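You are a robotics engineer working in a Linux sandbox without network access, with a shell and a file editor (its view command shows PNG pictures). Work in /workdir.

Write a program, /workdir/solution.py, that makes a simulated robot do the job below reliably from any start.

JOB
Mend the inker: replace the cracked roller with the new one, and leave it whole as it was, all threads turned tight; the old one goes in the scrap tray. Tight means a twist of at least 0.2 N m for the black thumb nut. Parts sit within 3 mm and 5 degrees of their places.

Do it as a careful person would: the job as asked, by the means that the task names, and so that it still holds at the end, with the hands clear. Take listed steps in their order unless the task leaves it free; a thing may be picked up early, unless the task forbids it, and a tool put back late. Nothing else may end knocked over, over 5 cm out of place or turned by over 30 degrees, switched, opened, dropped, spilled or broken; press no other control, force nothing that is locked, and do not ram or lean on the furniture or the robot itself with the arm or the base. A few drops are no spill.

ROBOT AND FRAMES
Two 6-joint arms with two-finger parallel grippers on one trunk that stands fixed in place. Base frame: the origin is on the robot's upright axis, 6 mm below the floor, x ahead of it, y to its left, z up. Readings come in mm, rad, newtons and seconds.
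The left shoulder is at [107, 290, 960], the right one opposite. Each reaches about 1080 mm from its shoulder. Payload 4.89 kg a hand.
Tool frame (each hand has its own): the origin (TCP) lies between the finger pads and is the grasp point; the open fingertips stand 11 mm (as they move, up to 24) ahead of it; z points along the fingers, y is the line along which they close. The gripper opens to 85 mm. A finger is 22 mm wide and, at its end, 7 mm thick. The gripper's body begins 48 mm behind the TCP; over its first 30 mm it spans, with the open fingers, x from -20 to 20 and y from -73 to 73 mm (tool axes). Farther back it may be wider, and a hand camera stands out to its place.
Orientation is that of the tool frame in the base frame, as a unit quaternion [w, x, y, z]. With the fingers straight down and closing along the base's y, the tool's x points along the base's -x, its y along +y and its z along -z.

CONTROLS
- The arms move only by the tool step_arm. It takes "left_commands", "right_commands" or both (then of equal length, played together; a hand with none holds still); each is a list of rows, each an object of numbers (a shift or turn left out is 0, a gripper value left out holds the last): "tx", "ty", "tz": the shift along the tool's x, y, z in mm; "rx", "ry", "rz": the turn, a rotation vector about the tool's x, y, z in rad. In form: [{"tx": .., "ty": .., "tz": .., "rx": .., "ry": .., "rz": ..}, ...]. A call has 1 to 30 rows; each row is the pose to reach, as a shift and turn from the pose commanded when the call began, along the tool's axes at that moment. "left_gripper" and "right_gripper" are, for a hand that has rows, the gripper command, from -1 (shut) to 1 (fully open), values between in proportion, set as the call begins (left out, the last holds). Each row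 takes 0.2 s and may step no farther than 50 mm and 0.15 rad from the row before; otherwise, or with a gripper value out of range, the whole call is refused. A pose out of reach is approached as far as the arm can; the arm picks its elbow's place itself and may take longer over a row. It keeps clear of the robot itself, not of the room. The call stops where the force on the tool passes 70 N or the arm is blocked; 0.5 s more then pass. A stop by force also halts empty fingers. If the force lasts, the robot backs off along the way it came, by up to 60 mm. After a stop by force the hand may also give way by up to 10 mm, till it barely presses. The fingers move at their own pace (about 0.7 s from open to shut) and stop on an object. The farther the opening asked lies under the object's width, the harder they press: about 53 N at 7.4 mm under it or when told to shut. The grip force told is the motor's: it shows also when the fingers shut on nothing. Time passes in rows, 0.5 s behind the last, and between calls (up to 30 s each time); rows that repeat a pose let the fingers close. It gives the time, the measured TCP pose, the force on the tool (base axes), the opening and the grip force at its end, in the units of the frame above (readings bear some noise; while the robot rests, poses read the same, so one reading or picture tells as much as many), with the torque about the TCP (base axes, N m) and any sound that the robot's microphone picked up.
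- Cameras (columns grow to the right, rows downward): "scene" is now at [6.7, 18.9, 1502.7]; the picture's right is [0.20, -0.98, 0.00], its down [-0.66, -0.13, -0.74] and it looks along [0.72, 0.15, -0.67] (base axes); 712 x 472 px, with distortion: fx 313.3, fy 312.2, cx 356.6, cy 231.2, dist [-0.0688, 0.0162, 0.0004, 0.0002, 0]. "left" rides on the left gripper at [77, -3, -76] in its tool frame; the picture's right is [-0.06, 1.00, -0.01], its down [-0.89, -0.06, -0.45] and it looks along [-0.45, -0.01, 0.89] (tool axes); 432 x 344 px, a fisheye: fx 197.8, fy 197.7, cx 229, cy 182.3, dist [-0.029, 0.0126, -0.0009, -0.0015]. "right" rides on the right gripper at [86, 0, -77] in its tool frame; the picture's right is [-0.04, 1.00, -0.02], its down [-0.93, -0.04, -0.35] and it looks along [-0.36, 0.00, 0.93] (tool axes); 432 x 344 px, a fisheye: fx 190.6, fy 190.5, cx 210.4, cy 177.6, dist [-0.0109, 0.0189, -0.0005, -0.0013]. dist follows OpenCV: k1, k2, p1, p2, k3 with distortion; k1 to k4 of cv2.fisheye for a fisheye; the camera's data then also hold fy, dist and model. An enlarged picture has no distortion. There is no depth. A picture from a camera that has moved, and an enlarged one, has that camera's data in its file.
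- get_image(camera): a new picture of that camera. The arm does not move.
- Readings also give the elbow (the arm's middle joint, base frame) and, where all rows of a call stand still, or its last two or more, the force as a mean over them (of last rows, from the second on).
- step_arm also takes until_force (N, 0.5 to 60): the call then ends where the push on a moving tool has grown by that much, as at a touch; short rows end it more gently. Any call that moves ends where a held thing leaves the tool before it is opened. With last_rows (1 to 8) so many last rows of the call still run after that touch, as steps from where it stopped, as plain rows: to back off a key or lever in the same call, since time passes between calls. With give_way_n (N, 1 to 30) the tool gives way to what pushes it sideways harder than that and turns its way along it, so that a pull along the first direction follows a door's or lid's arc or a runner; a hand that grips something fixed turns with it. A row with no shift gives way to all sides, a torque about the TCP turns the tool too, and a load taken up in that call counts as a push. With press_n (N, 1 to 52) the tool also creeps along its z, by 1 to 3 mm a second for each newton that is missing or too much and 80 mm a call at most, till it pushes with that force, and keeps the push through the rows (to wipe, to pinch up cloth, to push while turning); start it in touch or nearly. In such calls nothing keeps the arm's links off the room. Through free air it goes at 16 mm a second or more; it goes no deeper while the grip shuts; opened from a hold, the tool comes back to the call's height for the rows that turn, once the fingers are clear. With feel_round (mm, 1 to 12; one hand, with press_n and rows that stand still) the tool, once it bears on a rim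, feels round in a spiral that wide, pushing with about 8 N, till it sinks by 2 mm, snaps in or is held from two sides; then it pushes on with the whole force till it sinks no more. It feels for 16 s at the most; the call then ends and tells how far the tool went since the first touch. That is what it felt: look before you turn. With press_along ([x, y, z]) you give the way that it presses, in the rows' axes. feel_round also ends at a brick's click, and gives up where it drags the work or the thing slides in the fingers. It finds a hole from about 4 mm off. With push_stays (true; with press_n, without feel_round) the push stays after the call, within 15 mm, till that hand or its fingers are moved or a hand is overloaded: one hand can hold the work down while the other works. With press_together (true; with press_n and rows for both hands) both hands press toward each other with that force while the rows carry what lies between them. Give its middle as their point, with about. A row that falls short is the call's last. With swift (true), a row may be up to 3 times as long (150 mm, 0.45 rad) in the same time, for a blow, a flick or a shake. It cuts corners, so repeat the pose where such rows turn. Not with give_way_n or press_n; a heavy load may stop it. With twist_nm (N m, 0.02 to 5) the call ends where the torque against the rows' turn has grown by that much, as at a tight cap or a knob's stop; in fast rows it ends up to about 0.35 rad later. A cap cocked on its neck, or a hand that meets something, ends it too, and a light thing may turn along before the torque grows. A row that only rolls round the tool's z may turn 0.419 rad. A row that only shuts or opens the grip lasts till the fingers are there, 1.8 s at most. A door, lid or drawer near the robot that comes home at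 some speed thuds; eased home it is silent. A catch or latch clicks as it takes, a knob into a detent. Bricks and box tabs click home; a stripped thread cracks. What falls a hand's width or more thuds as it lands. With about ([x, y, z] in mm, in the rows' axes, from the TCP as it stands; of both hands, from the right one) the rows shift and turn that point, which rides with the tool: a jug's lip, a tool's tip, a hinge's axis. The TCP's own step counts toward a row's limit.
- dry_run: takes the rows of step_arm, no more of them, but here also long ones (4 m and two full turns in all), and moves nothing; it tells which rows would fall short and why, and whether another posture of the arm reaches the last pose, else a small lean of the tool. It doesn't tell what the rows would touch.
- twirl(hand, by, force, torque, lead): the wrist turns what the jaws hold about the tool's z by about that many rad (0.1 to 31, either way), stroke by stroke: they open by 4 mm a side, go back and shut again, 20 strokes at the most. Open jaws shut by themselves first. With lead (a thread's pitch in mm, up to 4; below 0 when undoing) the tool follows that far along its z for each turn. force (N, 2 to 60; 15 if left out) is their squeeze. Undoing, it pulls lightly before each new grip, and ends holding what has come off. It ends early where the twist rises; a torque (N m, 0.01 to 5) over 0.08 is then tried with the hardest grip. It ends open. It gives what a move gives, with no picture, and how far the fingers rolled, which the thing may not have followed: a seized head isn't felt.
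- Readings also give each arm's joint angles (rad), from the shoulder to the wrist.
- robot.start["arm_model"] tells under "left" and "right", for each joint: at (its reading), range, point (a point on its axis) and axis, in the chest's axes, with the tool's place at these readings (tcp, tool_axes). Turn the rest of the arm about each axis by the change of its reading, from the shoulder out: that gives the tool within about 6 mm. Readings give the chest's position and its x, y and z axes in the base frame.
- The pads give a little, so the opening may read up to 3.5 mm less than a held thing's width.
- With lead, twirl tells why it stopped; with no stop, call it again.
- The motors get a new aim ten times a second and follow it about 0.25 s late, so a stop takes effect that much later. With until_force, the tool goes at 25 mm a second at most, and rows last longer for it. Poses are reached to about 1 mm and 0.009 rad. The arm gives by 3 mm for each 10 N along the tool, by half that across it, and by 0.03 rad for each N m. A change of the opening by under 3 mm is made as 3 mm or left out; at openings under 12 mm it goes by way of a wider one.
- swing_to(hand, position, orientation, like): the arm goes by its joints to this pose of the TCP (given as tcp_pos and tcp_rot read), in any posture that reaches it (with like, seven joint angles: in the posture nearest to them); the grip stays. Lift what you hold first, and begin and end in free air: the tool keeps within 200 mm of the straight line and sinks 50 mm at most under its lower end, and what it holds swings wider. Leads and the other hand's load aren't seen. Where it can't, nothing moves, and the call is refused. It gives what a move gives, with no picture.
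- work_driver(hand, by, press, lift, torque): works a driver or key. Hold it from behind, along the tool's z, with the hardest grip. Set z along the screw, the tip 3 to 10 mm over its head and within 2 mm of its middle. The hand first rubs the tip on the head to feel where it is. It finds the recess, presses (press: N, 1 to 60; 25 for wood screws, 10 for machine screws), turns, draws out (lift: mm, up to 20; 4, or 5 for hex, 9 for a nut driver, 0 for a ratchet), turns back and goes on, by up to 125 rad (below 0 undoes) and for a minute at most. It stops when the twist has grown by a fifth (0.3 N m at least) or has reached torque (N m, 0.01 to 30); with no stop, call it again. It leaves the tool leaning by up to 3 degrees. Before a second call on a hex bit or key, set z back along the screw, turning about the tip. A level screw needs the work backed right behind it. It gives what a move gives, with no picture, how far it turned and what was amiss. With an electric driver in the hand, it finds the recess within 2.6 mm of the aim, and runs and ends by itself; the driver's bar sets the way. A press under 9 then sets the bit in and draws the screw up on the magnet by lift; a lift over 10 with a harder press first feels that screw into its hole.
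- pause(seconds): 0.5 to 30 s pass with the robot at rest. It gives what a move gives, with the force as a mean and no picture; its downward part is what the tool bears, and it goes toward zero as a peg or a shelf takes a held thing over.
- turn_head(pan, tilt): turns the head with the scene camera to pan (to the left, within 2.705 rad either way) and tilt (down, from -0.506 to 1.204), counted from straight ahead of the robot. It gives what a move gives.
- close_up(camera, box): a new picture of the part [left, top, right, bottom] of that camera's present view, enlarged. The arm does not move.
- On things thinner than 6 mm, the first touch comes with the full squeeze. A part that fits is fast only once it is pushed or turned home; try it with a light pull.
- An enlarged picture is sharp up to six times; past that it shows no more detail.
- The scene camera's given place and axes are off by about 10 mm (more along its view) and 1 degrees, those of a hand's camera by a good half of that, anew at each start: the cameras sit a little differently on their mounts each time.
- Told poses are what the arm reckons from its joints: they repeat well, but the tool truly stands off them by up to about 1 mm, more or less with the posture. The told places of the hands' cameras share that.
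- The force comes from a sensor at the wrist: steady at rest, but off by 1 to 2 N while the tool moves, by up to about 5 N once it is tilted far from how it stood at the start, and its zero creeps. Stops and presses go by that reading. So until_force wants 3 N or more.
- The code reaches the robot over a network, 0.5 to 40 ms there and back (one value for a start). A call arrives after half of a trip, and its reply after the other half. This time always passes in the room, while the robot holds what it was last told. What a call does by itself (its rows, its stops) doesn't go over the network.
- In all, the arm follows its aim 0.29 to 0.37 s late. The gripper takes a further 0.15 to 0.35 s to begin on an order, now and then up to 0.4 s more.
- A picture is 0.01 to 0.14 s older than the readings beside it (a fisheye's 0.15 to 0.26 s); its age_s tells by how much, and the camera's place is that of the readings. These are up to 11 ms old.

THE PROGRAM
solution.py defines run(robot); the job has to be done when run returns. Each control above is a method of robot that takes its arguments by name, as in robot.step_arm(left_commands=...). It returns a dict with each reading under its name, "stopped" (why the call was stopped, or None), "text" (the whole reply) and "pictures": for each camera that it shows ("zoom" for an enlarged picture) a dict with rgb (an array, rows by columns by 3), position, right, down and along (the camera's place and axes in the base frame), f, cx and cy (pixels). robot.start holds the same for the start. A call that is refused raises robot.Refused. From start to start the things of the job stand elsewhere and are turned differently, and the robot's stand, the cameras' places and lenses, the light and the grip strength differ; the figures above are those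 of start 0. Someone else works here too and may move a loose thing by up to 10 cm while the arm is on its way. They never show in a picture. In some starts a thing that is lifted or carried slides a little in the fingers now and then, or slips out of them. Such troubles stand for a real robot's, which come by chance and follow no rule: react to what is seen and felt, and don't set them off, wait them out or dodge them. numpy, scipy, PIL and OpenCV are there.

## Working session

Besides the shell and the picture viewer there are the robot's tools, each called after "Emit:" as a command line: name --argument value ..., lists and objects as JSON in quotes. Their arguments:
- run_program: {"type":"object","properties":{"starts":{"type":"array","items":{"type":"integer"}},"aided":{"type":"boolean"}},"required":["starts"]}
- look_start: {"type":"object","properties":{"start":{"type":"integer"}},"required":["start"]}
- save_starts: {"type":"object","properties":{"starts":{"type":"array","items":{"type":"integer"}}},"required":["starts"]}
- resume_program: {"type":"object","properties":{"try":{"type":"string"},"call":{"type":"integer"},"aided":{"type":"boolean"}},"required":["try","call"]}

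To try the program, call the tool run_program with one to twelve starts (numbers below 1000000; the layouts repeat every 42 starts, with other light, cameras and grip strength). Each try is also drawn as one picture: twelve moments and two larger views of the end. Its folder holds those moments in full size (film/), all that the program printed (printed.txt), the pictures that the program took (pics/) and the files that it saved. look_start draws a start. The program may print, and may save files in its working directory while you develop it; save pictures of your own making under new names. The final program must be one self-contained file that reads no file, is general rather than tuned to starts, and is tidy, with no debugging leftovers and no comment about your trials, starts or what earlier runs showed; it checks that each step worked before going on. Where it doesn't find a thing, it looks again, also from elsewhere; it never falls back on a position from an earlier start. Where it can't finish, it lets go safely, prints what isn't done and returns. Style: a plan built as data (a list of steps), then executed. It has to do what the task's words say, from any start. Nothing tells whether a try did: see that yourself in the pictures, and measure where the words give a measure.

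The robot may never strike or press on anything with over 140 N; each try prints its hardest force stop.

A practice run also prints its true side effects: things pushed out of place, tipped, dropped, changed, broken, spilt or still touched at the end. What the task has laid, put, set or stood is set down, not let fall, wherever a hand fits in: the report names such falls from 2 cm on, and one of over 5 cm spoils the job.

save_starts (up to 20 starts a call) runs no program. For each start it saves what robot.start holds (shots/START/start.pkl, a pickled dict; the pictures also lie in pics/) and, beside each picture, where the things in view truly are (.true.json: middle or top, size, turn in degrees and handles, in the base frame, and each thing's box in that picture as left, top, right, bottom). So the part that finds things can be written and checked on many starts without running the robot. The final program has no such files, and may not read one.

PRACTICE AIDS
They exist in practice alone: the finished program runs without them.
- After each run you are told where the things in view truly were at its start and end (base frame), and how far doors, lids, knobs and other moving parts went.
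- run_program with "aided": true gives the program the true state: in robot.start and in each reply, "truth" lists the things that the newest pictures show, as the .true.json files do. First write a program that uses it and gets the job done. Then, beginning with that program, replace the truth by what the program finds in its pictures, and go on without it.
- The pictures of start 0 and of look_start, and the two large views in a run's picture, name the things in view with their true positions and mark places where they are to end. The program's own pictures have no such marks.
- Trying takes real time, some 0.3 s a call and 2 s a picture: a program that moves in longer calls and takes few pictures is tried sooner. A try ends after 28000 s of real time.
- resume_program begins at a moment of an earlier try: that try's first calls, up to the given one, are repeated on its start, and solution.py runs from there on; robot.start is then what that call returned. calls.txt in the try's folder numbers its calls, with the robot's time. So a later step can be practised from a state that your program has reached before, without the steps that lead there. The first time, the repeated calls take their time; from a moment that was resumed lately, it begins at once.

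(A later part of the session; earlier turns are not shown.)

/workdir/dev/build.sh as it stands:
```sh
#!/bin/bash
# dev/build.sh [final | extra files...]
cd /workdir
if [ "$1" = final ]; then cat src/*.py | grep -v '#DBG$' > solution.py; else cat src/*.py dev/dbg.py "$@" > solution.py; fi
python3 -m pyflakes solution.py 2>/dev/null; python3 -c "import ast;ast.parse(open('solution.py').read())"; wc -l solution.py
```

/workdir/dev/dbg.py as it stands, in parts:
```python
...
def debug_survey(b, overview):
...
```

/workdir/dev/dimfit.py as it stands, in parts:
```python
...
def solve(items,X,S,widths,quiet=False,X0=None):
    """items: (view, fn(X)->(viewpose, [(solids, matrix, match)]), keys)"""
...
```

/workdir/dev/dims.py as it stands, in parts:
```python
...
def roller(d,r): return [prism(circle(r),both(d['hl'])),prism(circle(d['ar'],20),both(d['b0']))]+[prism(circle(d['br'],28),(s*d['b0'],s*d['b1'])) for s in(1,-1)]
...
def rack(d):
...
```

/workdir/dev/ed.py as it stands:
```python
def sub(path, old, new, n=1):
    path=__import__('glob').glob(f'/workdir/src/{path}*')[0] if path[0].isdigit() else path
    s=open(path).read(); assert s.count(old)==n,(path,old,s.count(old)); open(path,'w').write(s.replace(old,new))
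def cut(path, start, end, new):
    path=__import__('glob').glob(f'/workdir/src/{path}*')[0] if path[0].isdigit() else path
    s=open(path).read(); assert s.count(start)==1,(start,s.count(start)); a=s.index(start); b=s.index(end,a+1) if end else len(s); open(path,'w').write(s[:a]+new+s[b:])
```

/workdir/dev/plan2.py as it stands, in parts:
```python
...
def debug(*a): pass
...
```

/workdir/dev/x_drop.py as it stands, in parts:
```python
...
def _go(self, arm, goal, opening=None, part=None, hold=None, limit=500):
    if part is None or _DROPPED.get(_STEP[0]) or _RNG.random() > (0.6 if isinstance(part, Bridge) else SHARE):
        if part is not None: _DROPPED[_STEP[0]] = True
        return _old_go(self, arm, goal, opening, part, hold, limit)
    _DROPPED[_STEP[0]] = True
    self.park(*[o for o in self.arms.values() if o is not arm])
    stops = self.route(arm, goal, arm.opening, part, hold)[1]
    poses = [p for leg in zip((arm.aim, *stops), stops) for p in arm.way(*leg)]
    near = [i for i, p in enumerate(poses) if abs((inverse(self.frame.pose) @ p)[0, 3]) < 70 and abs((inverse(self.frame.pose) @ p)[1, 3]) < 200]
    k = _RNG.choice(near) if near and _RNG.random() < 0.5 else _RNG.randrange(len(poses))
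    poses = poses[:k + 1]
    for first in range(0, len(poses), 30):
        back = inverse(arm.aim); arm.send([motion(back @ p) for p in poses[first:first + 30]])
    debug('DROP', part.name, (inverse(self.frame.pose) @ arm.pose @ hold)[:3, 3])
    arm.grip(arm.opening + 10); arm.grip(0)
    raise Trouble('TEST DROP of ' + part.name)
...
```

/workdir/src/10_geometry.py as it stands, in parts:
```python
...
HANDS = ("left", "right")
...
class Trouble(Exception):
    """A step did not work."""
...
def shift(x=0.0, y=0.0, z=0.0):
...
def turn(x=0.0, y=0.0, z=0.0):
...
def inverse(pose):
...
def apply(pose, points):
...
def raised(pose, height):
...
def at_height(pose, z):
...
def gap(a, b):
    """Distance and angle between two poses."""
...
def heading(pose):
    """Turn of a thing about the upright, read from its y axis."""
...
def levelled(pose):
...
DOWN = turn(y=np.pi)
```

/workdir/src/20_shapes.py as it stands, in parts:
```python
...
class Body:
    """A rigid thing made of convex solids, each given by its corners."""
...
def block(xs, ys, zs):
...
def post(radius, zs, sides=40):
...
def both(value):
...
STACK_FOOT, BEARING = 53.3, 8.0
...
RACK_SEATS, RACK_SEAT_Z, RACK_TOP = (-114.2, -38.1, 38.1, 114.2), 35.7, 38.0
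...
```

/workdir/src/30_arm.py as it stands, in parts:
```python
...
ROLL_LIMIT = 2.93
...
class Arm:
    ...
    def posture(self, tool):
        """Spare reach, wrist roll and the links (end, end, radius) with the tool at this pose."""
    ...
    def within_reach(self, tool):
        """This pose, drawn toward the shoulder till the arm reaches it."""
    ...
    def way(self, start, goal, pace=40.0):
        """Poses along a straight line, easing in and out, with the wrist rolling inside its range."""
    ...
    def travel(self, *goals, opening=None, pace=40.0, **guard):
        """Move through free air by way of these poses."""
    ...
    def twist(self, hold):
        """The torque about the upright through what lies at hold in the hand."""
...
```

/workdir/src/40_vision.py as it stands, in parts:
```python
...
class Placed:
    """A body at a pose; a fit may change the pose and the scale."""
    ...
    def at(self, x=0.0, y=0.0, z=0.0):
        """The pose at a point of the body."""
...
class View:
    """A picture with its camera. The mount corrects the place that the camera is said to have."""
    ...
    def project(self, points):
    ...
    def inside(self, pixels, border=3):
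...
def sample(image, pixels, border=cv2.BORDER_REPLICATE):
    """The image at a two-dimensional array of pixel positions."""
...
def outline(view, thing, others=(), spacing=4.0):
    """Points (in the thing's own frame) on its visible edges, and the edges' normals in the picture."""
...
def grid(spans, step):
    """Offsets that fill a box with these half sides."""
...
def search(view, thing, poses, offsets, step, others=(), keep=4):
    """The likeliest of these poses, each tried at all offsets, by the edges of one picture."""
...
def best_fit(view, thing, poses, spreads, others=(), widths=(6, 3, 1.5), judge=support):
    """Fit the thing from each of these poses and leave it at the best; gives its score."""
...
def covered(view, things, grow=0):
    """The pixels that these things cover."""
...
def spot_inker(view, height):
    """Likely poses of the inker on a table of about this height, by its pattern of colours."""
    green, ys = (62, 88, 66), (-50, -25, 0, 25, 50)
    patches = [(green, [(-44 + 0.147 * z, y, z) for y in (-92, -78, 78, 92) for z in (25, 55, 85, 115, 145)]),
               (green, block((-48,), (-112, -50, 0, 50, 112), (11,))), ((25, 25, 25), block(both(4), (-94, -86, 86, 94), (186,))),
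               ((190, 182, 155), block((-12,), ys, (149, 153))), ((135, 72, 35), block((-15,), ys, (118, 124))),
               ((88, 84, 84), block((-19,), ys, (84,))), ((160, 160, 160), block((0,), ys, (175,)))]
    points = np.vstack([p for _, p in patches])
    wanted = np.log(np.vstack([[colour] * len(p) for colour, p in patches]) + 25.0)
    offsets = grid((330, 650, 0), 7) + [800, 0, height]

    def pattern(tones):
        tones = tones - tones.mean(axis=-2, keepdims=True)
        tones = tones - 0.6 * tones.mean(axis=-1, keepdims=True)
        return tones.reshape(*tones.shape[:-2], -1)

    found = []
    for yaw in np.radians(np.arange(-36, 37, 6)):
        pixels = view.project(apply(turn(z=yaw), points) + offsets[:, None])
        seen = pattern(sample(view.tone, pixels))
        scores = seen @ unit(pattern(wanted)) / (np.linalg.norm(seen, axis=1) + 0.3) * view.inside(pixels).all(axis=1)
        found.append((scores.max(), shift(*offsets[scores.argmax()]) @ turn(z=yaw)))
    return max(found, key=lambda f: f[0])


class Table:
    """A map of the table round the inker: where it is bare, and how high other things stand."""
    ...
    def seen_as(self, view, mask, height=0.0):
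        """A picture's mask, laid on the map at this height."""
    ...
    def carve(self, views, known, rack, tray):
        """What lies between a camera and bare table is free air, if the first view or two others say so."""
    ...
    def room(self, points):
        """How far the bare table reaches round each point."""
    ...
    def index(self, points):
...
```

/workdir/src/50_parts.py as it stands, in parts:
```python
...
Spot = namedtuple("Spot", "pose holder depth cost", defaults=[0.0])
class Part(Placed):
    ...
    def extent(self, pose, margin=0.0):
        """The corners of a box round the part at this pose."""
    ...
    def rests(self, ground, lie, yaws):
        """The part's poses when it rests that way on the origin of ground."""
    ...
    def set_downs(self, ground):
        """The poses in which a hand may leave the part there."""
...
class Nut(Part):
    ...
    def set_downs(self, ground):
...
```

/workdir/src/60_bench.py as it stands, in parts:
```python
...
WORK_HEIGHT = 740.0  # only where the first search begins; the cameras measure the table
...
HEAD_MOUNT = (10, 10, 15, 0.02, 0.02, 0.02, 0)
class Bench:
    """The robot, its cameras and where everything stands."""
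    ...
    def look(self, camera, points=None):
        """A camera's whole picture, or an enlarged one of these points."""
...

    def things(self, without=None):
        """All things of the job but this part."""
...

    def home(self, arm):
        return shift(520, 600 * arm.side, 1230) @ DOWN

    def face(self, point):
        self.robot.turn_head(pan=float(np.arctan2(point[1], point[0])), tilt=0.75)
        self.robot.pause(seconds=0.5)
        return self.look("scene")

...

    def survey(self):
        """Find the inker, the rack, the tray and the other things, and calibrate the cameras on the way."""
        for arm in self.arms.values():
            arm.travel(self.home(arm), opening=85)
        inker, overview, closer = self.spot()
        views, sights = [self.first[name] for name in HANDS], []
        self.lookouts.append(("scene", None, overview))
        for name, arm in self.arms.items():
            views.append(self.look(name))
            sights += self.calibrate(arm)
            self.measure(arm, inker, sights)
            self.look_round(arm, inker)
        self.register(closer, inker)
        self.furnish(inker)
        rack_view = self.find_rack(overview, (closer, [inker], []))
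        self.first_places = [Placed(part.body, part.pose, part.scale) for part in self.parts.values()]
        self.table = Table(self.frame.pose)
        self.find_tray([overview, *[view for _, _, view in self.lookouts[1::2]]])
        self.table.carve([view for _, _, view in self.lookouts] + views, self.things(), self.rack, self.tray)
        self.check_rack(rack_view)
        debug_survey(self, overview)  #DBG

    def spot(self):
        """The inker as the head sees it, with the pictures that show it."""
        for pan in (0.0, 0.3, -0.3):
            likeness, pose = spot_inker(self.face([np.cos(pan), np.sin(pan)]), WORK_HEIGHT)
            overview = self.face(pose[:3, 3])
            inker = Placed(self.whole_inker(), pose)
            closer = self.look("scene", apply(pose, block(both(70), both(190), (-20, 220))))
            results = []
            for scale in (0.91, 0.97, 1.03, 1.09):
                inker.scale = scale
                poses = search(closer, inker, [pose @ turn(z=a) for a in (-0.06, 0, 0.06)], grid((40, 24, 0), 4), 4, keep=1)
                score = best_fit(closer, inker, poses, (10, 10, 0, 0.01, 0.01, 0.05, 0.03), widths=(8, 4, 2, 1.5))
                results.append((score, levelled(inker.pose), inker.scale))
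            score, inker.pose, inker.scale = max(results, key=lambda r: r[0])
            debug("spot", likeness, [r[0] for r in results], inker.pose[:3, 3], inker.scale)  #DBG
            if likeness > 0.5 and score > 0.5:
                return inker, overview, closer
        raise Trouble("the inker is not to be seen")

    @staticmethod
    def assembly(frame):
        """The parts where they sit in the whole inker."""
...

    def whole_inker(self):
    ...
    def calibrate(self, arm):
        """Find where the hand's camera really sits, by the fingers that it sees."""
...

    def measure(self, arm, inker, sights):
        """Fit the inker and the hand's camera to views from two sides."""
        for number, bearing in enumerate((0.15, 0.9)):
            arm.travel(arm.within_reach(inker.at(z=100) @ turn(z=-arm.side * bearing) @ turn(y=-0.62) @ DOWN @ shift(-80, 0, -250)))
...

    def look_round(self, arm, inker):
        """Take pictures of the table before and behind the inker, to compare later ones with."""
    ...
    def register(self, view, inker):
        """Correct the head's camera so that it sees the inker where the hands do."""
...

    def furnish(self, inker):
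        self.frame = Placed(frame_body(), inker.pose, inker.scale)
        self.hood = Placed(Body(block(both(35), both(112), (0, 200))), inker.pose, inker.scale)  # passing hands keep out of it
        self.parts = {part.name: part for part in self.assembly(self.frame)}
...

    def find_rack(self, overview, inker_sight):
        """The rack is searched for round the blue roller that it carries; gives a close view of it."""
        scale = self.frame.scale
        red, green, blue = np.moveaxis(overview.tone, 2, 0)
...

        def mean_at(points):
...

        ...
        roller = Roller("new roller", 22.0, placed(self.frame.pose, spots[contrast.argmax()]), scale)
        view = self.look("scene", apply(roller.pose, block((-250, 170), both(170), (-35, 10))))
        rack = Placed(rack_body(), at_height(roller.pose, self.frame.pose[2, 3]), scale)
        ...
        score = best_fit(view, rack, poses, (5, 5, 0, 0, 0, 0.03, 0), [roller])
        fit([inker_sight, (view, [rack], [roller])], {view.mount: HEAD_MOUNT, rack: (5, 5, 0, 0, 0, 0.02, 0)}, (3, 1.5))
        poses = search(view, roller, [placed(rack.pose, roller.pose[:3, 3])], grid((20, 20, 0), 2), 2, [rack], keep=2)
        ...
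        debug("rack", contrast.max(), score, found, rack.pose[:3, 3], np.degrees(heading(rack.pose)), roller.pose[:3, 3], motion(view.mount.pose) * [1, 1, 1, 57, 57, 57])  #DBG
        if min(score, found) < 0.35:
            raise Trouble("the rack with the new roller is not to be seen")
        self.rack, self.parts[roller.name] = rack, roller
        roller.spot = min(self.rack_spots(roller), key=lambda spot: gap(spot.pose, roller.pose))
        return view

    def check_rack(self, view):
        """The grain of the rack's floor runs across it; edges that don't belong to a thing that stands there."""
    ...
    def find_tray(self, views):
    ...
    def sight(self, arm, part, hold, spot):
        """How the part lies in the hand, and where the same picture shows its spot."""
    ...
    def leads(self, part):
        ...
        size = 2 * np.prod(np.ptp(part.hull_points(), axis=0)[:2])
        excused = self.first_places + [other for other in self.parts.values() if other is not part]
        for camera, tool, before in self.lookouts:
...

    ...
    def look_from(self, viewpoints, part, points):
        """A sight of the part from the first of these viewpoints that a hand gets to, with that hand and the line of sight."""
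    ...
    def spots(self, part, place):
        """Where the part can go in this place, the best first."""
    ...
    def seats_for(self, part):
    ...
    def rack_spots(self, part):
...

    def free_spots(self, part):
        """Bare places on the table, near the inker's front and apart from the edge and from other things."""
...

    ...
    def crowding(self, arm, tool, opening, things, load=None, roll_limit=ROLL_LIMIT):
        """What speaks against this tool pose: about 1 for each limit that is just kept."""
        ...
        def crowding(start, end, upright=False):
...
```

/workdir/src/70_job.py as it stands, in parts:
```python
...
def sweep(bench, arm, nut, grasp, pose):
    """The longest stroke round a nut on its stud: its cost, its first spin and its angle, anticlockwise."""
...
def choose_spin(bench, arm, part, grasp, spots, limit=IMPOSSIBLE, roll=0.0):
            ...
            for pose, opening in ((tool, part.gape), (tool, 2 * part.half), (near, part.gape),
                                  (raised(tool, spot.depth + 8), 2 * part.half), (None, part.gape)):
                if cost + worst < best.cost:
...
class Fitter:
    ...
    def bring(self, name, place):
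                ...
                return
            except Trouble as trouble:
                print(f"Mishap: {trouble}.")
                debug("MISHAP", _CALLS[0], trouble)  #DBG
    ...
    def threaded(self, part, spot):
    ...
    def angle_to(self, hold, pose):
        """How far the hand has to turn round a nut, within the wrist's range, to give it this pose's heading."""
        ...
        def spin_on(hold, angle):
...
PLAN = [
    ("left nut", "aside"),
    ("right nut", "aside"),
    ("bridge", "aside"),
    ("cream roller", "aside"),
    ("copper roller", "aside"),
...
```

```bash
cd /workdir && cat > /tmp/e.py <<'E'
import sys; sys.path.insert(0,'dev')
from ed import *
cut('60','''    def survey(self):''','''    @staticmethod
    def assembly''','''    def survey(self):
        """Take stock of the bench. What is not found is looked for again, with the head and the hands swung aside."""
        for swing in (0.0, 0.25, -0.25):
            try:
                self.take_stock(swing)
                return
            except Trouble as trouble:
                print(f"Mishap: {trouble}.")
                self.rack = self.tray = self.table = None
        raise Trouble("the things of the job are not to be found")

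    def take_stock(self, swing):
        """Find the inker, the rack, the tray and the other things, and calibrate the cameras on the way."""
        for mount in self.mounts.values():
            mount.pose = np.eye(4)
        for arm in self.arms.values():
            arm.travel(self.home(arm), opening=85)
        inker, overview, closer = self.find_inker(swing)
        views, sights = [self.first[name] for name in HANDS], []
        self.lookouts = [("scene", None, overview)]
        for name, arm in self.arms.items():
            views.append(self.look(name))
            sights += self.calibrate(arm)
            self.measure(arm, inker, sights, swing)
            self.look_round(arm, inker)
        self.register(closer, inker)
        self.furnish(inker)
        in_front = [self.lookouts[0], *self.lookouts[-2::-2]]
        rack_view = self.find_rack(in_front, (closer, [inker], []))
        self.first_places = [Placed(part.body, part.pose, part.scale) for part in self.parts.values()]
        self.table = Table(self.frame.pose)
        self.find_tray([view for _, _, view in in_front])
        self.table.carve([view for _, _, view in self.lookouts] + views, self.things(), self.rack, self.tray)
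        self.check_rack(rack_view)
        debug_survey(self, overview)  #DBG

    def find_inker(self, swing):
        """The inker as the head sees it, with the pictures that show it."""
        likeness, pose = spot_inker(self.face(swing), WORK_HEIGHT)
        overview = self.face(np.arctan2(pose[1, 3], pose[0, 3]) + swing / 2)
        inker = Placed(self.whole_inker(), pose)
        closer = self.look("scene", apply(pose, block(both(70), both(190), (-20, 220))))
        results = []
        for scale in (0.91, 0.97, 1.03, 1.09):
            inker.scale = scale
            poses = search(closer, inker, [pose @ turn(z=a) for a in (-0.06, 0, 0.06)], grid((40, 24, 0), 4), 4, keep=1)
            score = best_fit(closer, inker, poses, (10, 10, 0, 0.01, 0.01, 0.05, 0.03), widths=(8, 4, 2, 1.5))
            results.append((score, levelled(inker.pose), inker.scale))
        score, inker.pose, inker.scale = max(results, key=lambda r: r[0])
        debug("spot", likeness, [r[0] for r in results], inker.pose[:3, 3], inker.scale)  #DBG
        if min(likeness, score) < 0.45:
            raise Trouble("the inker is not to be seen")
        return inker, overview, closer

''')
sub('60','''    def face(self, point):
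        self.robot.turn_head(pan=float(np.arctan2(point[1], point[0])), tilt=0.75)''','''    def face(self, pan):
        self.robot.turn_head(pan=float(pan), tilt=0.75)''')
sub('60','def measure(self, arm, inker, sights):','def measure(self, arm, inker, sights, swing):')
sub('60','enumerate((0.15, 0.9)):','enumerate((0.15 + swing, 0.9 + swing)):')
sub('60','''    def find_rack(self, overview, inker_sight):
        """The rack is searched for round the blue roller that it carries; gives a close view of it."""
''','''    def find_rack(self, lookouts, inker_sight):
        """Look for the rack from one place after the other; gives a close view of it."""
        for camera, tool, overview in lookouts:
            arm = self.arms.get(camera)
            if arm:
                arm.travel(tool)
            view = self.match_rack(camera, overview, inker_sight)
            if arm:
                arm.travel(self.home(arm))
            if self.rack:
                return view
        raise Trouble("the rack with the new roller is not to be seen")

    def match_rack(self, camera, overview, inker_sight):
        """Take a close view of the bluest bar in the overview, and take note if it shows the new roller in its rack."""
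''')
sub('60','view = self.look("scene", apply(roller.pose, block((-250','view = self.look(camera, apply(roller.pose, block((-250')
sub('60','{view.mount: HEAD_MOUNT, rack','{self.mounts["scene"]: HEAD_MOUNT, rack')
sub('60','''        if min(score, found) < 0.35:
            raise Trouble("the rack with the new roller is not to be seen")
        self.rack, self.parts[roller.name] = rack, roller
        roller.spot = min(self.rack_spots(roller), key=lambda spot: gap(spot.pose, roller.pose))
''','''        if min(score, found) > 0.35:
            self.rack, self.parts[roller.name] = rack, roller
            roller.spot = min(self.rack_spots(roller), key=lambda spot: gap(spot.pose, roller.pose))
''')
sub('40','"""Likely poses of the inker on a table','"""The likeness and the likeliest pose of the inker on a table')
sub('70','''    except Trouble as trouble:
        print(f"Stopped''','''    except (Trouble, robot.Refused) as trouble:
        print(f"Stopped''')
E
python3 /tmp/e.py
cat > src/00_head.py <<'E'
"""Mend the inker: replace its cracked roller with the new one.

The robot first surveys the bench by fitting edge models of the inker and the rack to its pictures, and maps
what else stands there. Then it works through PLAN (at the end of this file), one part and one place a step.
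Each part is looked at before it is gripped, in the hand and after it is let go; it is seated by touch, and
the thumb nuts are turned till the wrist feels a firm twist. A part that was moved or has slipped is looked
for and taken again.
"""
E
cat > dev/x_survey.py <<'E'

_om = Bench.match_rack
def _m(self, camera, overview, sight):
    v = _om(self, camera, overview, sight)
    print(camera, self.rack and (self.rack.pose[:3, 3].round(1), round(np.degrees(heading(self.rack.pose)), 2), self.parts['new roller'].pose[:3, 3].round(1)))
    if camera == 'scene' and _TRY[0] == 2:
        self.rack = None; self.parts.pop('new roller', None)
    return v
Bench.match_rack = _m
_TRY = [0]
_ot = Bench.take_stock
def _t(self, swing):
    _ot(self, swing); print('frame', swing, self.frame.pose[:3, 3].round(1), round(self.frame.scale, 4), self.tray.pose[:3, 3].round())
    _TRY[0] += 1
    if _TRY[0] < 3: raise Trouble('TEST')
Bench.take_stock = _t
PLAN[:] = []
E
dev/build.sh dev/x_survey.py; grep -h '^spot\|^rack ' runs/02[34]*/log.txt | grep -v edges | sed -e 's/np.float64//g' | awk '{if($1=="spot") printf "spot %.2f ", $2; else printf "rack %.2f %.2f %.2f\n",$2,$3,$4}'; grep -h '^measure' runs/02[34]*/log.txt | tr -d '[],' | awk '{printf "%.2f %.2f | ", $3,$4}'
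```

```text
2118 solution.py
spot 0.89 rack 1.30 0.74 0.83
spot 0.86 rack 0.93 0.68 0.81
spot 0.86 rack 0.98 0.70 0.85
spot 0.86 rack 1.35 0.73 0.85
spot 0.86 rack 1.27 0.68 0.84
spot 0.87 rack 1.06 0.70 0.85
spot 0.83 rack 1.21 0.71 0.86
spot 0.84 rack 1.02 0.73 0.89
spot 0.86 rack 0.96 0.73 0.87
spot 0.83 rack 1.50 0.75 0.84
spot 0.87 rack 1.02 0.73 0.86
spot 0.84 rack 1.16 0.75 0.87
spot 0.79 rack 1.48 0.74 0.85
spot 0.86 rack 1.02 0.72 0.83
spot 0.82 rack 1.29 0.71 0.83
spot 0.87 rack 1.08 0.73 0.84
spot 0.87 rack 1.07 0.72 0.83
spot 0.88 rack 1.34 0.74 0.86
spot 0.88 rack 1.26 0.74 0.87
spot 0.88 rack 1.21 0.72 0.86
spot 0.84 rack 1.16 0.69 0.82
spot 0.88 rack 1.04 0.71 0.87
spot 0.83 rack 1.21 0.71 0.83
spot 0.87 rack 1.02 0.74 0.86
0.69 0.71 | 0.68 0.65 | 0.68 0.73 | 0.65 0.60 | 0.76 0.73 | 0.69 0.66 | 0.68 0.71 | 0.72 0.68 | 0.67 0.71 | 0.62 0.59 | 0.66 0.67 | 0.66 0.58 | 0.77 0.74 | 0.72 0.75 | 0.68 0.70 | 0.69 0.69 | 0.71 0.74 | 0.69 0.68 | 0.74 0.74 | 0.72 0.74 | 0.70 0.68 | 0.72 0.72 | 0.75 0.76 | 0.69 0.71 | 0.76 0.78 | 0.72 0.65 | 0.79 0.78 | 0.67 0.66 | 0.68 0.69 | 0.71 0.55 | 0.69 0.73 | 0.73 0.74 | 0.64 0.65 | 0.74 0.69 | 0.76 0.75 | 0.67 0.66 | 0.76 0.76 | 0.70 0.70 | 0.71 0.70 | 0.71 0.69 | 0.65 0.68 | 0.70 0.71 | 0.67 0.68 | 0.66 0.60 | 0.76 0.75 | 0.73 0.74 | 0.70 0.69 | 0.73 0.71 | 
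```

Emit:
run_program --starts '[34,102,36]' --aided true

```text
start 34: the program ran to its end; ended at 278 s after 166 calls; force stops 0; side effects: none; picture: runs/025_start34/film.png
truly, at the start (base frame, mm): cream rider roller middle [805.0, -101.0, 888.0], turned -92.0 degrees; copper roller middle [805.0, -101.0, 853.0], turned -92.0 degrees; new roller middle [789.0, -400.0, 769.0], turned -92.0 degrees; aluminium bridge middle [805.0, -101.0, 909.0], turned -92.0 degrees; black thumb nut middle [808.0, -4.0, 928.0], turned -92.0 degrees; black thumb nut middle [802.0, -197.0, 928.0], turned -92.0 degrees; cracked roller middle [805.0, -101.0, 810.0], turned -92.0 degrees; scrap tray inside top [866.0, 205.0, 735.0], turned -97.0 degrees; leather ink dabber middle [653.0, -383.0, 789.0], turned 97.0 degrees
truly, at the end (base frame, mm): cream rider roller middle [805.0, -101.0, 888.0], turned -92.0 degrees; copper roller middle [805.0, -101.0, 853.0], turned -92.0 degrees; new roller middle [789.0, -400.0, 769.0], turned -92.0 degrees; aluminium bridge middle [805.0, -101.0, 909.0], turned -92.0 degrees; black thumb nut middle [808.0, -4.0, 928.0], turned -92.0 degrees; black thumb nut middle [802.0, -197.0, 928.0], turned -92.0 degrees; cracked roller middle [805.0, -101.0, 810.0], turned -92.0 degrees; scrap tray inside top [866.0, 205.0, 735.0], turned -97.0 degrees
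scene (array([ 747.7, -400. ,  729.3]), np.float64(-1.46), array([ 790.4, -400.7,  768.2]))
frame 0.0 [ 805.2 -100.8  729.3] 1.075 [867. 205. 729.]
Mishap: TEST.
scene (array([ 746.3, -399.9,  729.9]), np.float64(-1.74), array([ 788.9, -400.8,  768.8]))
frame 0.25 [ 805.  -101.2  729.9] 1.0737 [868. 204. 730.]
Mishap: TEST.
scene (array([ 746.6, -401.2,  728.4]), np.float64(-1.76), array([ 788.3, -401.7,  768.2]))
right (array([ 746. , -400.9,  728.4]), np.float64(-1.67), array([ 789.1, -401.8,  767.7]))
frame -0.25 [ 805.6 -101.4  728.4] 1.078 [870. 204. 728.]
The inker is mended.

start 102: the program ran to its end; ended at 275 s after 166 calls; force stops 0; side effects: none; picture: runs/025_start102/film.png
truly, at the start (base frame, mm): cream rider roller middle [805.0, -106.0, 876.0], turned -97.0 degrees; copper roller middle [805.0, -106.0, 846.0], turned -97.0 degrees; new roller middle [756.0, -402.0, 771.0], turned -97.0 degrees; aluminium bridge middle [805.0, -106.0, 894.0], turned -97.0 degrees; black thumb nut middle [816.0, -21.0, 911.0], turned -97.0 degrees; black thumb nut middle [794.0, -190.0, 911.0], turned -97.0 degrees; cracked roller middle [805.0, -106.0, 808.0], turned -97.0 degrees; scrap tray inside top [864.0, 191.0, 741.0], turned -79.0 degrees; vacuum flask middle [668.0, -215.0, 870.0], turned 31.0 degrees; spray bottle middle [671.0, -614.0, 872.0], turned -80.0 degrees
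truly, at the end (base frame, mm): cream rider roller middle [805.0, -106.0, 876.0], turned -97.0 degrees; copper roller middle [805.0, -106.0, 846.0], turned -97.0 degrees; new roller middle [756.0, -402.0, 771.0], turned -97.0 degrees; aluminium bridge middle [805.0, -106.0, 894.0], turned -97.0 degrees; black thumb nut middle [816.0, -21.0, 911.0], turned -97.0 degrees; black thumb nut middle [794.0, -190.0, 911.0], turned -97.0 degrees; cracked roller middle [805.0, -106.0, 808.0], turned -97.0 degrees; scrap tray inside top [864.0, 191.0, 741.0], turned -79.0 degrees; spray bottle middle [671.0, -614.0, 872.0], turned -80.0 degrees
scene (array([ 718.5, -397. ,  736.6]), np.float64(-7.07), array([ 756.9, -401.3,  771.6]))
frame 0.0 [ 804.9 -105.5  736.6] 0.9469 [864. 194. 737.]
Mishap: TEST.
scene (array([ 718.5, -396.8,  736.6]), np.float64(-7.08), array([ 758.1, -401.8,  770.5]))
frame 0.25 [ 805.1 -105.3  736.6] 0.9464 [864. 194. 737.]
Mishap: TEST.
scene (array([ 718.5, -398.1,  734.8]), np.float64(-7.1), array([ 758.4, -403.1,  768.8]))
right (array([ 717. , -396.9,  734.8]), np.float64(-7.2), array([ 756.8, -401.5,  769.1]))
frame -0.25 [ 805.6 -105.3  734.8] 0.9518 [865. 195. 735.]
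The inker is mended.

start 36: the program ran to its end; ended at 281 s after 166 calls; force stops 0; side effects: none; picture: runs/025_start36/film.png
truly, at the start (base frame, mm): cream rider roller middle [829.0, -83.0, 881.0], turned -103.0 degrees; copper roller middle [829.0, -83.0, 849.0], turned -103.0 degrees; new roller middle [754.0, -373.0, 773.0], turned -103.0 degrees; aluminium bridge middle [829.0, -83.0, 899.0], turned -103.0 degrees; black thumb nut middle [848.0, 3.0, 916.0], turned -103.0 degrees; black thumb nut middle [810.0, -168.0, 916.0], turned -103.0 degrees; cracked roller middle [829.0, -83.0, 811.0], turned -103.0 degrees; scrap tray inside top [927.0, 189.0, 742.0], turned -97.0 degrees; spray bottle middle [562.0, -533.0, 873.0], turned -105.0 degrees; tall can with yellow ink middle [692.0, 32.0, 814.0], turned -77.0 degrees
truly, at the end (base frame, mm): cream rider roller middle [829.0, -83.0, 881.0], turned -103.0 degrees; copper roller middle [829.0, -83.0, 849.0], turned -103.0 degrees; new roller middle [754.0, -373.0, 773.0], turned -103.0 degrees; aluminium bridge middle [829.0, -83.0, 899.0], turned -103.0 degrees; black thumb nut middle [848.0, 3.0, 916.0], turned -103.0 degrees; black thumb nut middle [810.0, -168.0, 916.0], turned -103.0 degrees; cracked roller middle [829.0, -83.0, 811.0], turned -103.0 degrees; scrap tray inside top [927.0, 189.0, 742.0], turned -97.0 degrees; spray bottle middle [562.0, -533.0, 873.0], turned -105.0 degrees
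scene (array([ 714.7, -366.1,  735.7]), np.float64(-12.66), array([ 753.9, -374.6,  771.5]))
frame 0.0 [829.2 -83.  735.7] 0.9743 [931. 193. 736.]
Mishap: TEST.
scene (array([ 715.4, -365.5,  736.5]), np.float64(-12.49), array([ 755.2, -374. ,  771.6]))
frame 0.25 [829.  -82.7 736.5] 0.9725 [930. 193. 736.]
Mishap: TEST.
scene (array([ 713.8, -365.9,  735.3]), np.float64(-12.86), array([ 752.8, -374.5,  771.2]))
right (array([ 714.5, -363.9,  735.3]), np.float64(-12.69), array([ 754.7, -372.5,  770.5]))
frame -0.25 [829.4 -82.8 735.3] 0.9753 [931. 193. 735.]
The inker is mended.
```

```bash
cd /workdir && grep -h '^rack' runs/025*/log.txt | sed -e 's/np.float64//g' | cut -c1-70 | awk '{if($2=="edges") printf "edges %s\n",$3; else printf "%.2f %.2f %.2f | ",$2,$3,$4}'; dev/build.sh final; grep -n -i "debug\|DBG\|truth\|start [0-9]\|trial\|TEST" solution.py; awk 'length>130' solution.py | wc -l; awk 'length>120' solution.py | wc -l; python3 - <<'E'
import ast,re,collections
s=open('/workdir/solution.py').read()
t=ast.parse(s)
names=set()
for n in ast.walk(t):
    if isinstance(n,(ast.FunctionDef,ast.ClassDef)): names.add(n.name)
    elif isinstance(n,ast.Name) and isinstance(n.ctx,ast.Store): names.add(n.id)
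    elif isinstance(n,ast.Attribute) and isinstance(n.ctx,ast.Store): names.add(n.attr)
    elif isinstance(n,ast.alias): names.add((n.asname or n.name))
    elif isinstance(n,ast.arg): names.add(n.arg)
c=collections.Counter(re.findall(r'\w+',s))
print([n for n in names if c[n]<2])
for f in ast.walk(t):
    if isinstance(f,ast.FunctionDef):
        st={n.id for n in ast.walk(f) if isinstance(n,ast.Name) and isinstance(n.ctx,ast.Store)}|{a.arg for a in f.args.args}
        ld={n.id for n in ast.walk(f) if isinstance(n,ast.Name) and isinstance(n.ctx,ast.Load)}
        u=st-ld-{'_','self'}
        if u: print(f.name,u)
E
```

```text
1.28 0.70 0.85 | edges 0
1.33 0.71 0.82 | edges 0
1.30 0.70 0.82 | 1.19 0.73 0.85 | edges 0
1.27 0.72 0.84 | edges 1880
1.27 0.72 0.85 | edges 1917
1.27 0.72 0.85 | 1.12 0.70 0.83 | edges 614
1.16 0.69 0.81 | edges 0
1.16 0.68 0.84 | edges 0
1.15 0.68 0.79 | 1.07 0.69 0.84 | edges 0
1978 solution.py
609:        trial = Placed(thing.body, pose, thing.scale)
610:        local, normals = outline(view, trial, others, 3.0)
615:        pixels = view.project(apply(trial.matrix, local[some]) + offsets[:, None])
15
50
[]
barrier {'tool'}
```

```bash
cd /workdir && sed -i 's/\btrial\b/guess/g' src/40_vision.py && sed -i 's/if min(score, found) > 0.35:/if min(score, found) > 0.45:/' src/60_bench.py && awk 'length>120 && !/#DBG$/ {printf "%s:%d:%s\n", substr(FILENAME,5,2), FNR, $0}' src/*.py; python3 -c "import black" ; python3 -c "import autopep8"; python3 -c "import yapf"
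```

```text
30:126:            self.send([np.r_[centre - apply(turn(*s * angle * axis), centre) + s * rise * axis, s * angle * axis] for s in shares], opening)
40:139:    worst = np.linalg.eigvals(np.linalg.solve(normals.T @ normals + np.eye(2), (shown * normals.T) @ normals)).real.min()
40:140:    explained = np.vstack([[[-99, -99]]] + [view.project(apply(o.matrix, outline(view, o, others, 3.0)[0])) for o in others])
40:166:                        slope[:, column] = 1e3 * np.sum((view.project(apply(thing.matrix, local)) - pixels) * normals, axis=1)
40:181:            step = np.linalg.solve(slope.T @ (weight[:, None] * slope) + np.eye(len(free)), slope.T @ (weight * target) - moved)
40:250:               (green, block((-48,), (-112, -50, 0, 50, 112), (11,))), ((25, 25, 25), block(both(4), (-94, -86, 86, 94), (186,))),
40:321:        labels, count = ndimage.label(ndimage.binary_opening(blocked & (depth > front + 5) & (apart > 20), np.ones((6, 6))))
40:347:        return 10.0 * np.where(solid, 0.5 - ndimage.distance_transform_edt(solid), ndimage.distance_transform_edt(~solid) - 0.5)
40:353:        shown = self.top & before.inside(pixels[0]) & view.inside(pixels[1]) & ~self.seen_as(view, covered(view, excused, 4), 12)
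40:364:        return self.CELL * ndimage.map_coordinates(ndimage.distance_transform_edt(self.bare), self.index(points), order=1)
40:401:        pieces = 1 + np.flatnonzero((sizes > 0.12 * sizes.max()) & (np.linalg.norm(middles - middles[sizes.argmax()], axis=1) < 210))
50:136:    makeshifts = [(lean, lean / 7 + off) for lean in (0, *both(12), *both(22), *both(32), *both(45), -58) for off in (0, *both(5))]
50:180:        return self.rests(raised(ground, 2 * bool(self.lie)), np.degrees(self.next_lie), range(90, 271, 45) if self.lie else [0])
60:7:LEVELS = np.array([0, 75, 95, 120, 150, 180, 235, 255, 275, 300, 340, 380])  # heights at which a hand may cross the table
60:41:            view = View(self.robot.close_up(camera=camera, box=[int(v) for v in (*low, *high)])["pictures"]["zoom"], wide.mount)
60:125:        return parts + [Nut(f"{side} nut", frame.at(y=SIDE[side] * STUD_Y, z=BRIDGE_TOP + NUT_HALF), scale) for side in HANDS]
60:151:            arm.travel(arm.within_reach(inker.at(z=100) @ turn(z=-arm.side * bearing) @ turn(y=-0.62) @ DOWN @ shift(-80, 0, -250)))
60:155:                poses = search(view, inker, [shift(*d * arm.pose[:3, 2]) @ inker.pose for d in range(-40, 41, 16)], across, 4, keep=3)
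60:158:        fit(sights, {inker: (10, 10, 10, 0, 0, 0.03, 0.03), **{self.mounts[name]: HAND_MOUNT for name in HANDS}}, (8, 5, 3, 2, 1.2))
60:167:        turned = [arm.within_reach(inker.pose @ shift(15, 40 * arm.side, 275) @ turn(z=a) @ DOWN) for a in np.arange(-3, 3.1, 0.2)]
60:168:        behind = max((tool for tool in turned if abs(arm.posture(tool)[1]) < ROLL_LIMIT - 0.1), key=lambda tool: tool[0, 0])
60:182:        self.hood = Placed(Body(block(both(35), both(112), (0, 200))), inker.pose, inker.scale)  # passing hands keep out of it
60:210:            return sample(blueness, overview.project(spots[:, None] + scale * points @ self.frame.pose[:3, :3].T)).mean(axis=1)
60:213:        contrast = mean_at(block((-14, 0, 14), along, (0,))) - np.maximum(*[mean_at(block((x,), along, (0,))) for x in both(50)])
60:217:        poses = search(view, rack, [rack.pose @ turn(z=a) for a in np.arange(-0.2, 0.21, 0.04)], grid((160, 120, 0), 4), 4)
60:219:        fit([inker_sight, (view, [rack], [roller])], {self.mounts["scene"]: HEAD_MOUNT, rack: (5, 5, 0, 0, 0, 0.02, 0)}, (3, 1.5))
60:233:        walls = Placed(Body(*rack.body.solids[1:], *[post(10, (8, 14)) + [x, 0, 0] for x in both(146)]), rack.pose, rack.scale)
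60:281:            view = self.look(arm.name, np.vstack([part.extent(pose, reach) for pose in (part.pose, raised(goal, spot.depth))]))
60:330:        seats = [at_height(seat.pose, top if seat.holder is self.frame else table + 20)[:3, 3] for seat in self.seats_for(part)]
60:349:        for arm, bearing, lean, distance in product(self.arms.values(), (0, -0.7, 0.7, -1.4, 1.4), (0, 0.3, 0.6), (130, 200, 280)):
60:354:            options.append((self.crowding(arm, tool, 85, things) + distance / 100 + lean + 4 * hidden, arm, tool, unit(line)))
60:366:        first, arm, line = self.look_from(options, part, np.vstack([m + block(both(span), both(span), both(20)) for m in middles]))
60:378:        """A sight of the part from the first of these viewpoints that a hand gets to, with that hand and the line of sight."""
60:395:            return proof * np.exp(-(misfit / 5) ** 2) * (1.0 if resting else 0.8), score * np.exp(-(misfit / 6) ** 4), part.pose
60:411:        depths = [-thing.distance(points).min() for thing in (self.frame, self.rack)] + [self.frame.pose[2, 3] - points[:, 2].min()]
60:412:        return max(depths + [-other.distance(part.pose[None, :3, 3])[0] for name, other in self.parts.items() if name != part.name])
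60:441:        return [Spot(seat, self.rack, part.scale * (RACK_TOP + BEARING - RACK_SEAT_Z), 0.1 * rank) for rank, seat in enumerate(seats)
60:442:                if all(other.distance(seat[None, :3, 3]) > 25 for name, other in self.parts.items() if name != part.name)]
60:458:                spots += [Spot(pose, None, 0.0, costs[best]) for pose in part.set_downs(placed(self.frame.pose, middles[best]))]
60:477:        shortfalls = [(12 - spare) / 8, (1.0 - room[:len(tips)].min()) / 0.5, (4 - room[len(tips):].min()) / 2, (20 - arm_room) / 6]
60:539:                best = min(best, (cost + across + max(rising, sinking), max(across, sinking), stops), key=lambda way: way[0])
60:553:            return [arm.within_reach(at_height(pose, level)) if pose[2, 3] < level else pose for level in ground + LEVELS]
60:556:        leaves, enters = (self.hood.distance(at_height(pose, ground + 70)[None, :3, 3])[0] < 0 for pose in (arm.aim, goal))
70:13:    costs = np.array([bench.crowding(arm, tool, nut.gape, things) + IMPOSSIBLE * (arm.posture(raised(tool, 20))[0] < 2) for tool in tools])
70:40:                    worst = max(worst, bench.crowding(arm, arm.within_reach(over) if pose is None else pose, opening, things))
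70:80:        return 20 * free + apart + 2 * min(bench.table.room(part.pose[None, :3, 3] + way)[0], 40) - 0.2 * np.linalg.norm(way)
70:85:    for arm, bearing, lean, roll in product(bench.arms.values(), np.arange(-3, 3.1, 0.5), (0, 0.3, 0.55, 0.8), (0, *both(1.57), 3.14)):
70:281:            hover = raised(spot.pose @ spin @ inverse(self.hold), spot.depth + (28 if self.threaded(part, spot) else 20))
70:300:            legs = [(at_height(arm.aim, seat + z), pace) for z, pace in [*stages, (4, 10), (-7, 1.2)] if seat + z < arm.aim[2, 3]]
70:372:        turned = spin_on(carried, -self.angle_to(carried, nut.pose @ sweep(self.bench, arm, nut, inverse(carried), nut.pose)[1]))Traceback (most recent call last):
  File "<string>", line 1, in <module>
    import black
ModuleNotFoundError: No module named 'black'
Traceback (most recent call last):
  File "<string>", line 1, in <module>
    import autopep8
ModuleNotFoundError: No module named 'autopep8'
Traceback (most recent call last):
  File "<string>", line 1, in <module>
    import yapf
ModuleNotFoundError: No module named 'yapf'
```

```bash
cd /workdir && cat > /tmp/w.py <<'E'
import glob,ast,sys
sys.path.insert(0,'dev')
from ed import *
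def whole(): return ast.dump(ast.parse(''.join(open(f).read() for f in sorted(glob.glob('src/*.py')))))
before=whole()
B={'30':{126:'for s in shares'},
'40':{181:'slope.T @ (weight * target)',250:'((25, 25, 25)',347:'ndimage.distance_transform_edt(~solid)'},
'50':{136:'for off in'},
'60':{125:'for side in',354:'arm, tool, unit',412:'for name, other',441:'for rank',442:'for name, other',458:'for pose in',477:'(4 - room',539:'key=',553:'for level in',158:'(8, 5, 3',219:'{self.mounts'},
'70':{13:'for tool in tools',85:'(0, 0.3, 0.55',300:'if seat + z'}}
for k,d in B.items():
    f=glob.glob(f'src/{k}*')[0]; L=open(f).read().split('\n')
    for n,a in d.items():
        l=L[n-1]; assert l.count(a)==1,(k,n,a); i=l.index(a); st=[]
        for j,ch in enumerate(l[:i]):
            if ch in '([{': st.append(j)
            elif ch in ')]}' and st: st.pop()
        ind=st[-1]+1 if st else len(l)-len(l.lstrip())
        L[n-1]=l[:i].rstrip()+'\n'+' '*ind+l[i:]
    open(f,'w').write('\n'.join(L))
assert whole()==before
sub('40','''    worst = np.linalg.eigvals(np.linalg.solve(normals.T @ normals + np.eye(2), (shown * normals.T) @ normals)).real.min()
    explained = np.vstack([[[-99, -99]]] + [view.project(apply(o.matrix, outline(view, o, others, 3.0)[0])) for o in others])
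    own = KDTree(explained).query(pixels)[0] > 3''','''    by_direction = np.linalg.solve(normals.T @ normals + np.eye(2), (shown * normals.T) @ normals)
    worst = np.linalg.eigvals(by_direction).real.min()
    explained = [view.project(apply(other.matrix, outline(view, other, others, 3.0)[0])) for other in others]
    own = KDTree(np.vstack([[-99, -99], *explained])).query(pixels)[0] > 3''')
sub('40','''                        slope[:, column] = 1e3 * np.sum((view.project(apply(thing.matrix, local)) - pixels) * normals, axis=1)''',
'''                        drift = view.project(apply(thing.matrix, local)) - pixels
                        slope[:, column] = 1e3 * np.sum(drift * normals, axis=1)''')
sub('40','''        labels, count = ndimage.label(ndimage.binary_opening(blocked & (depth > front + 5) & (apart > 20), np.ones((6, 6))))''',
'''        unknown = blocked & (depth > front + 5) & (apart > 20)
        labels, count = ndimage.label(ndimage.binary_opening(unknown, np.ones((6, 6))))''')
sub('40','''        shown = self.top & before.inside(pixels[0]) & view.inside(pixels[1]) & ~self.seen_as(view, covered(view, excused, 4), 12)''',
'''        hidden = self.seen_as(view, covered(view, excused, 4), 12)
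        shown = self.top & before.inside(pixels[0]) & view.inside(pixels[1]) & ~hidden''')
sub('40','''        return self.CELL * ndimage.map_coordinates(ndimage.distance_transform_edt(self.bare), self.index(points), order=1)''',
'''        reach = self.CELL * ndimage.distance_transform_edt(self.bare)
        return ndimage.map_coordinates(reach, self.index(points), order=1)''')
sub('40','''        pieces = 1 + np.flatnonzero((sizes > 0.12 * sizes.max()) & (np.linalg.norm(middles - middles[sizes.argmax()], axis=1) < 210))''',
'''        apart = np.linalg.norm(middles - middles[sizes.argmax()], axis=1)
        pieces = 1 + np.flatnonzero((sizes > 0.12 * sizes.max()) & (apart < 210))''')
sub('50','''        return self.rests(raised(ground, 2 * bool(self.lie)), np.degrees(self.next_lie), range(90, 271, 45) if self.lie else [0])''',
'''        if self.lie:
            return self.rests(raised(ground, 2), np.degrees(self.next_lie), range(90, 271, 45))
        return super().set_downs(ground)''')
sub('60','  # heights at which a hand may cross the table','  # heights for crossing the table')
sub('60','''            view = View(self.robot.close_up(camera=camera, box=[int(v) for v in (*low, *high)])["pictures"]["zoom"], wide.mount)''',
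'''            reply = self.robot.close_up(camera=camera, box=[int(v) for v in (*low, *high)])
            view = View(reply["pictures"]["zoom"], wide.mount)''')
sub('60','''            arm.travel(arm.within_reach(inker.at(z=100) @ turn(z=-arm.side * bearing) @ turn(y=-0.62) @ DOWN @ shift(-80, 0, -250)))''',
'''            facing = inker.at(z=100) @ turn(z=-arm.side * bearing) @ turn(y=-0.62) @ DOWN
            arm.travel(arm.within_reach(facing @ shift(-80, 0, -250)))''')
sub('60','''                poses = search(view, inker, [shift(*d * arm.pose[:3, 2]) @ inker.pose for d in range(-40, 41, 16)], across, 4, keep=3)''',
'''                along = [shift(*d * arm.pose[:3, 2]) @ inker.pose for d in range(-40, 41, 16)]
                poses = search(view, inker, along, across, 4, keep=3)''')
sub('60','''        turned = [arm.within_reach(inker.pose @ shift(15, 40 * arm.side, 275) @ turn(z=a) @ DOWN) for a in np.arange(-3, 3.1, 0.2)]
        behind = max((tool for tool in turned if abs(arm.posture(tool)[1]) < ROLL_LIMIT - 0.1), key=lambda tool: tool[0, 0])''',
'''        above = inker.pose @ shift(15, 40 * arm.side, 275)
        turned = [arm.within_reach(above @ turn(z=a) @ DOWN) for a in np.arange(-3, 3.1, 0.2)]
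        possible = [tool for tool in turned if abs(arm.posture(tool)[1]) < ROLL_LIMIT - 0.1]
        behind = max(possible, key=lambda tool: tool[0, 0])''')
sub('60','''        self.hood = Placed(Body(block(both(35), both(112), (0, 200))), inker.pose, inker.scale)  # passing hands keep out of it''',
'''        self.hood = Placed(Body(block(both(35), both(112), (0, 200))), inker.pose, inker.scale)''')
sub('60','''    def furnish(self, inker):
''','''    def furnish(self, inker):
        """Take note of the inker's frame and parts, and of a hood round them that passing hands keep out of."""
''')
sub('60','''            return sample(blueness, overview.project(spots[:, None] + scale * points @ self.frame.pose[:3, :3].T)).mean(axis=1)''',
'''            pixels = overview.project(spots[:, None] + scale * points @ self.frame.pose[:3, :3].T)
            return sample(blueness, pixels).mean(axis=1)''')
sub('60','''        contrast = mean_at(block((-14, 0, 14), along, (0,))) - np.maximum(*[mean_at(block((x,), along, (0,))) for x in both(50)])''',
'''        beside = np.maximum(*[mean_at(block((x,), along, (0,))) for x in both(50)])
        contrast = mean_at(block((-14, 0, 14), along, (0,))) - beside''')
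sub('60','''        poses = search(view, rack, [rack.pose @ turn(z=a) for a in np.arange(-0.2, 0.21, 0.04)], grid((160, 120, 0), 4), 4)''',
'''        turned = [rack.pose @ turn(z=a) for a in np.arange(-0.2, 0.21, 0.04)]
        poses = search(view, rack, turned, grid((160, 120, 0), 4), 4)''')
sub('60','''        walls = Placed(Body(*rack.body.solids[1:], *[post(10, (8, 14)) + [x, 0, 0] for x in both(146)]), rack.pose, rack.scale)''',
'''        bolts = [post(10, (8, 14)) + [x, 0, 0] for x in both(146)]
        walls = Placed(Body(*rack.body.solids[1:], *bolts), rack.pose, rack.scale)''')
sub('60','''            view = self.look(arm.name, np.vstack([part.extent(pose, reach) for pose in (part.pose, raised(goal, spot.depth))]))''',
'''            corners = [part.extent(pose, reach) for pose in (part.pose, raised(goal, spot.depth))]
            view = self.look(arm.name, np.vstack(corners))''')
sub('60','''        seats = [at_height(seat.pose, top if seat.holder is self.frame else table + 20)[:3, 3] for seat in self.seats_for(part)]''',
'''        seats = [at_height(seat.pose, top if seat.holder is self.frame else table + 20)[:3, 3]
                 for seat in self.seats_for(part)]''')
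sub('60','''        for arm, bearing, lean, distance in product(self.arms.values(), (0, -0.7, 0.7, -1.4, 1.4), (0, 0.3, 0.6), (130, 200, 280)):''',
'''        bearings, leans, distances = (0, -0.7, 0.7, -1.4, 1.4), (0, 0.3, 0.6), (130, 200, 280)
        for arm, bearing, lean, distance in product(self.arms.values(), bearings, leans, distances):''')
sub('60','''        first, arm, line = self.look_from(options, part, np.vstack([m + block(both(span), both(span), both(20)) for m in middles]))''',
'''        corners = [middle + block(both(span), both(span), both(20)) for middle in middles]
        first, arm, line = self.look_from(options, part, np.vstack(corners))''')
sub('60','''"""A sight of the part from the first of these viewpoints that a hand gets to, with that hand and the line of sight."""''',
'''"""A sight of the part from the first viewpoint that a hand gets to, with that hand and the line of sight."""''')
sub('60','''            return proof * np.exp(-(misfit / 5) ** 2) * (1.0 if resting else 0.8), score * np.exp(-(misfit / 6) ** 4), part.pose''',
'''            merit = proof * np.exp(-(misfit / 5) ** 2) * (1.0 if resting else 0.8)
            return merit, score * np.exp(-(misfit / 6) ** 4), part.pose''')
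sub('60','''        depths = [-thing.distance(points).min() for thing in (self.frame, self.rack)] + [self.frame.pose[2, 3] - points[:, 2].min()]
        return max(depths + [-other.distance(part.pose[None, :3, 3])[0]
                             for name, other in self.parts.items() if name != part.name])''',
'''        depths = [-thing.distance(points).min() for thing in (self.frame, self.rack)]
        depths += [-other.distance(part.pose[None, :3, 3])[0] for other in self.parts_but(part)]
        return max(*depths, self.frame.pose[2, 3] - points[:, 2].min())''')
cut('60','    def things(self, without=None):','    def home(','''    def parts_but(self, part):
        return [other for name, other in self.parts.items() if not part or name != part.name]

    def things(self, without=None):
        """All things of the job but this part."""
        return [thing for thing in (self.frame, self.rack, self.tray) if thing] + self.parts_but(without)

''')
cut('60','        return [Spot(seat, self.rack, part.scale','    def free_spots','''        depth = part.scale * (RACK_TOP + BEARING - RACK_SEAT_Z)
        return [Spot(seat, self.rack, depth, 0.1 * rank) for rank, seat in enumerate(seats)
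                if all(other.distance(seat[None, :3, 3]) > 25 for other in self.parts_but(part))]

''')
sub('60','[other for other in self.parts.values() if other is not part]','self.parts_but(part)')
sub('60','''        leaves, enters = (self.hood.distance(at_height(pose, ground + 70)[None, :3, 3])[0] < 0 for pose in (arm.aim, goal))''',
'''        leaves, enters = self.hood.distance([at_height(pose, ground + 70)[:3, 3] for pose in (arm.aim, goal)]) < 0''')
sub('70','''                    worst = max(worst, bench.crowding(arm, arm.within_reach(over) if pose is None else pose, opening, things))''',
'''                    pose = arm.within_reach(over) if pose is over else pose
                    worst = max(worst, bench.crowding(arm, pose, opening, things))''')
sub('70','(None, part.gape)):','(over, part.gape)):')
sub('70','''        return 20 * free + apart + 2 * min(bench.table.room(part.pose[None, :3, 3] + way)[0], 40) - 0.2 * np.linalg.norm(way)''',
'''        room = min(bench.table.room(part.pose[None, :3, 3] + way)[0], 40)
        return 20 * free + apart + 2 * room - 0.2 * np.linalg.norm(way)''')
sub('70','''            hover = raised(spot.pose @ spin @ inverse(self.hold), spot.depth + (28 if self.threaded(part, spot) else 20))''',
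'''            clearance = 28 if self.threaded(part, spot) else 20
            hover = raised(spot.pose @ spin @ inverse(self.hold), spot.depth + clearance)''')
sub('70','''        turned = spin_on(carried, -self.angle_to(carried, nut.pose @ sweep(self.bench, arm, nut, inverse(carried), nut.pose)[1]))''',
'''        _, spin, _ = sweep(self.bench, arm, nut, inverse(carried), nut.pose)
        turned = spin_on(carried, -self.angle_to(carried, nut.pose @ spin))''')
E
cp -r src src_bak25; python3 /tmp/w.py;  awk 'length>120 && !/#DBG$/ {printf "%s:%d:%s\n", substr(FILENAME,5,2), FNR, $0}' src/*.py; sed -i 's/^SEED, SHARE = .*/SEED, SHARE = 3, 0.2/; s/0.6 if isinstance(part, Bridge) else SHARE/SHARE/; s/if near and _RNG.random() < 0.5/if near and _RNG.random() < 0.0/' dev/x_drop.py; dev/build.sh dev/x_drop.py
```

```text
2177 solution.py
```

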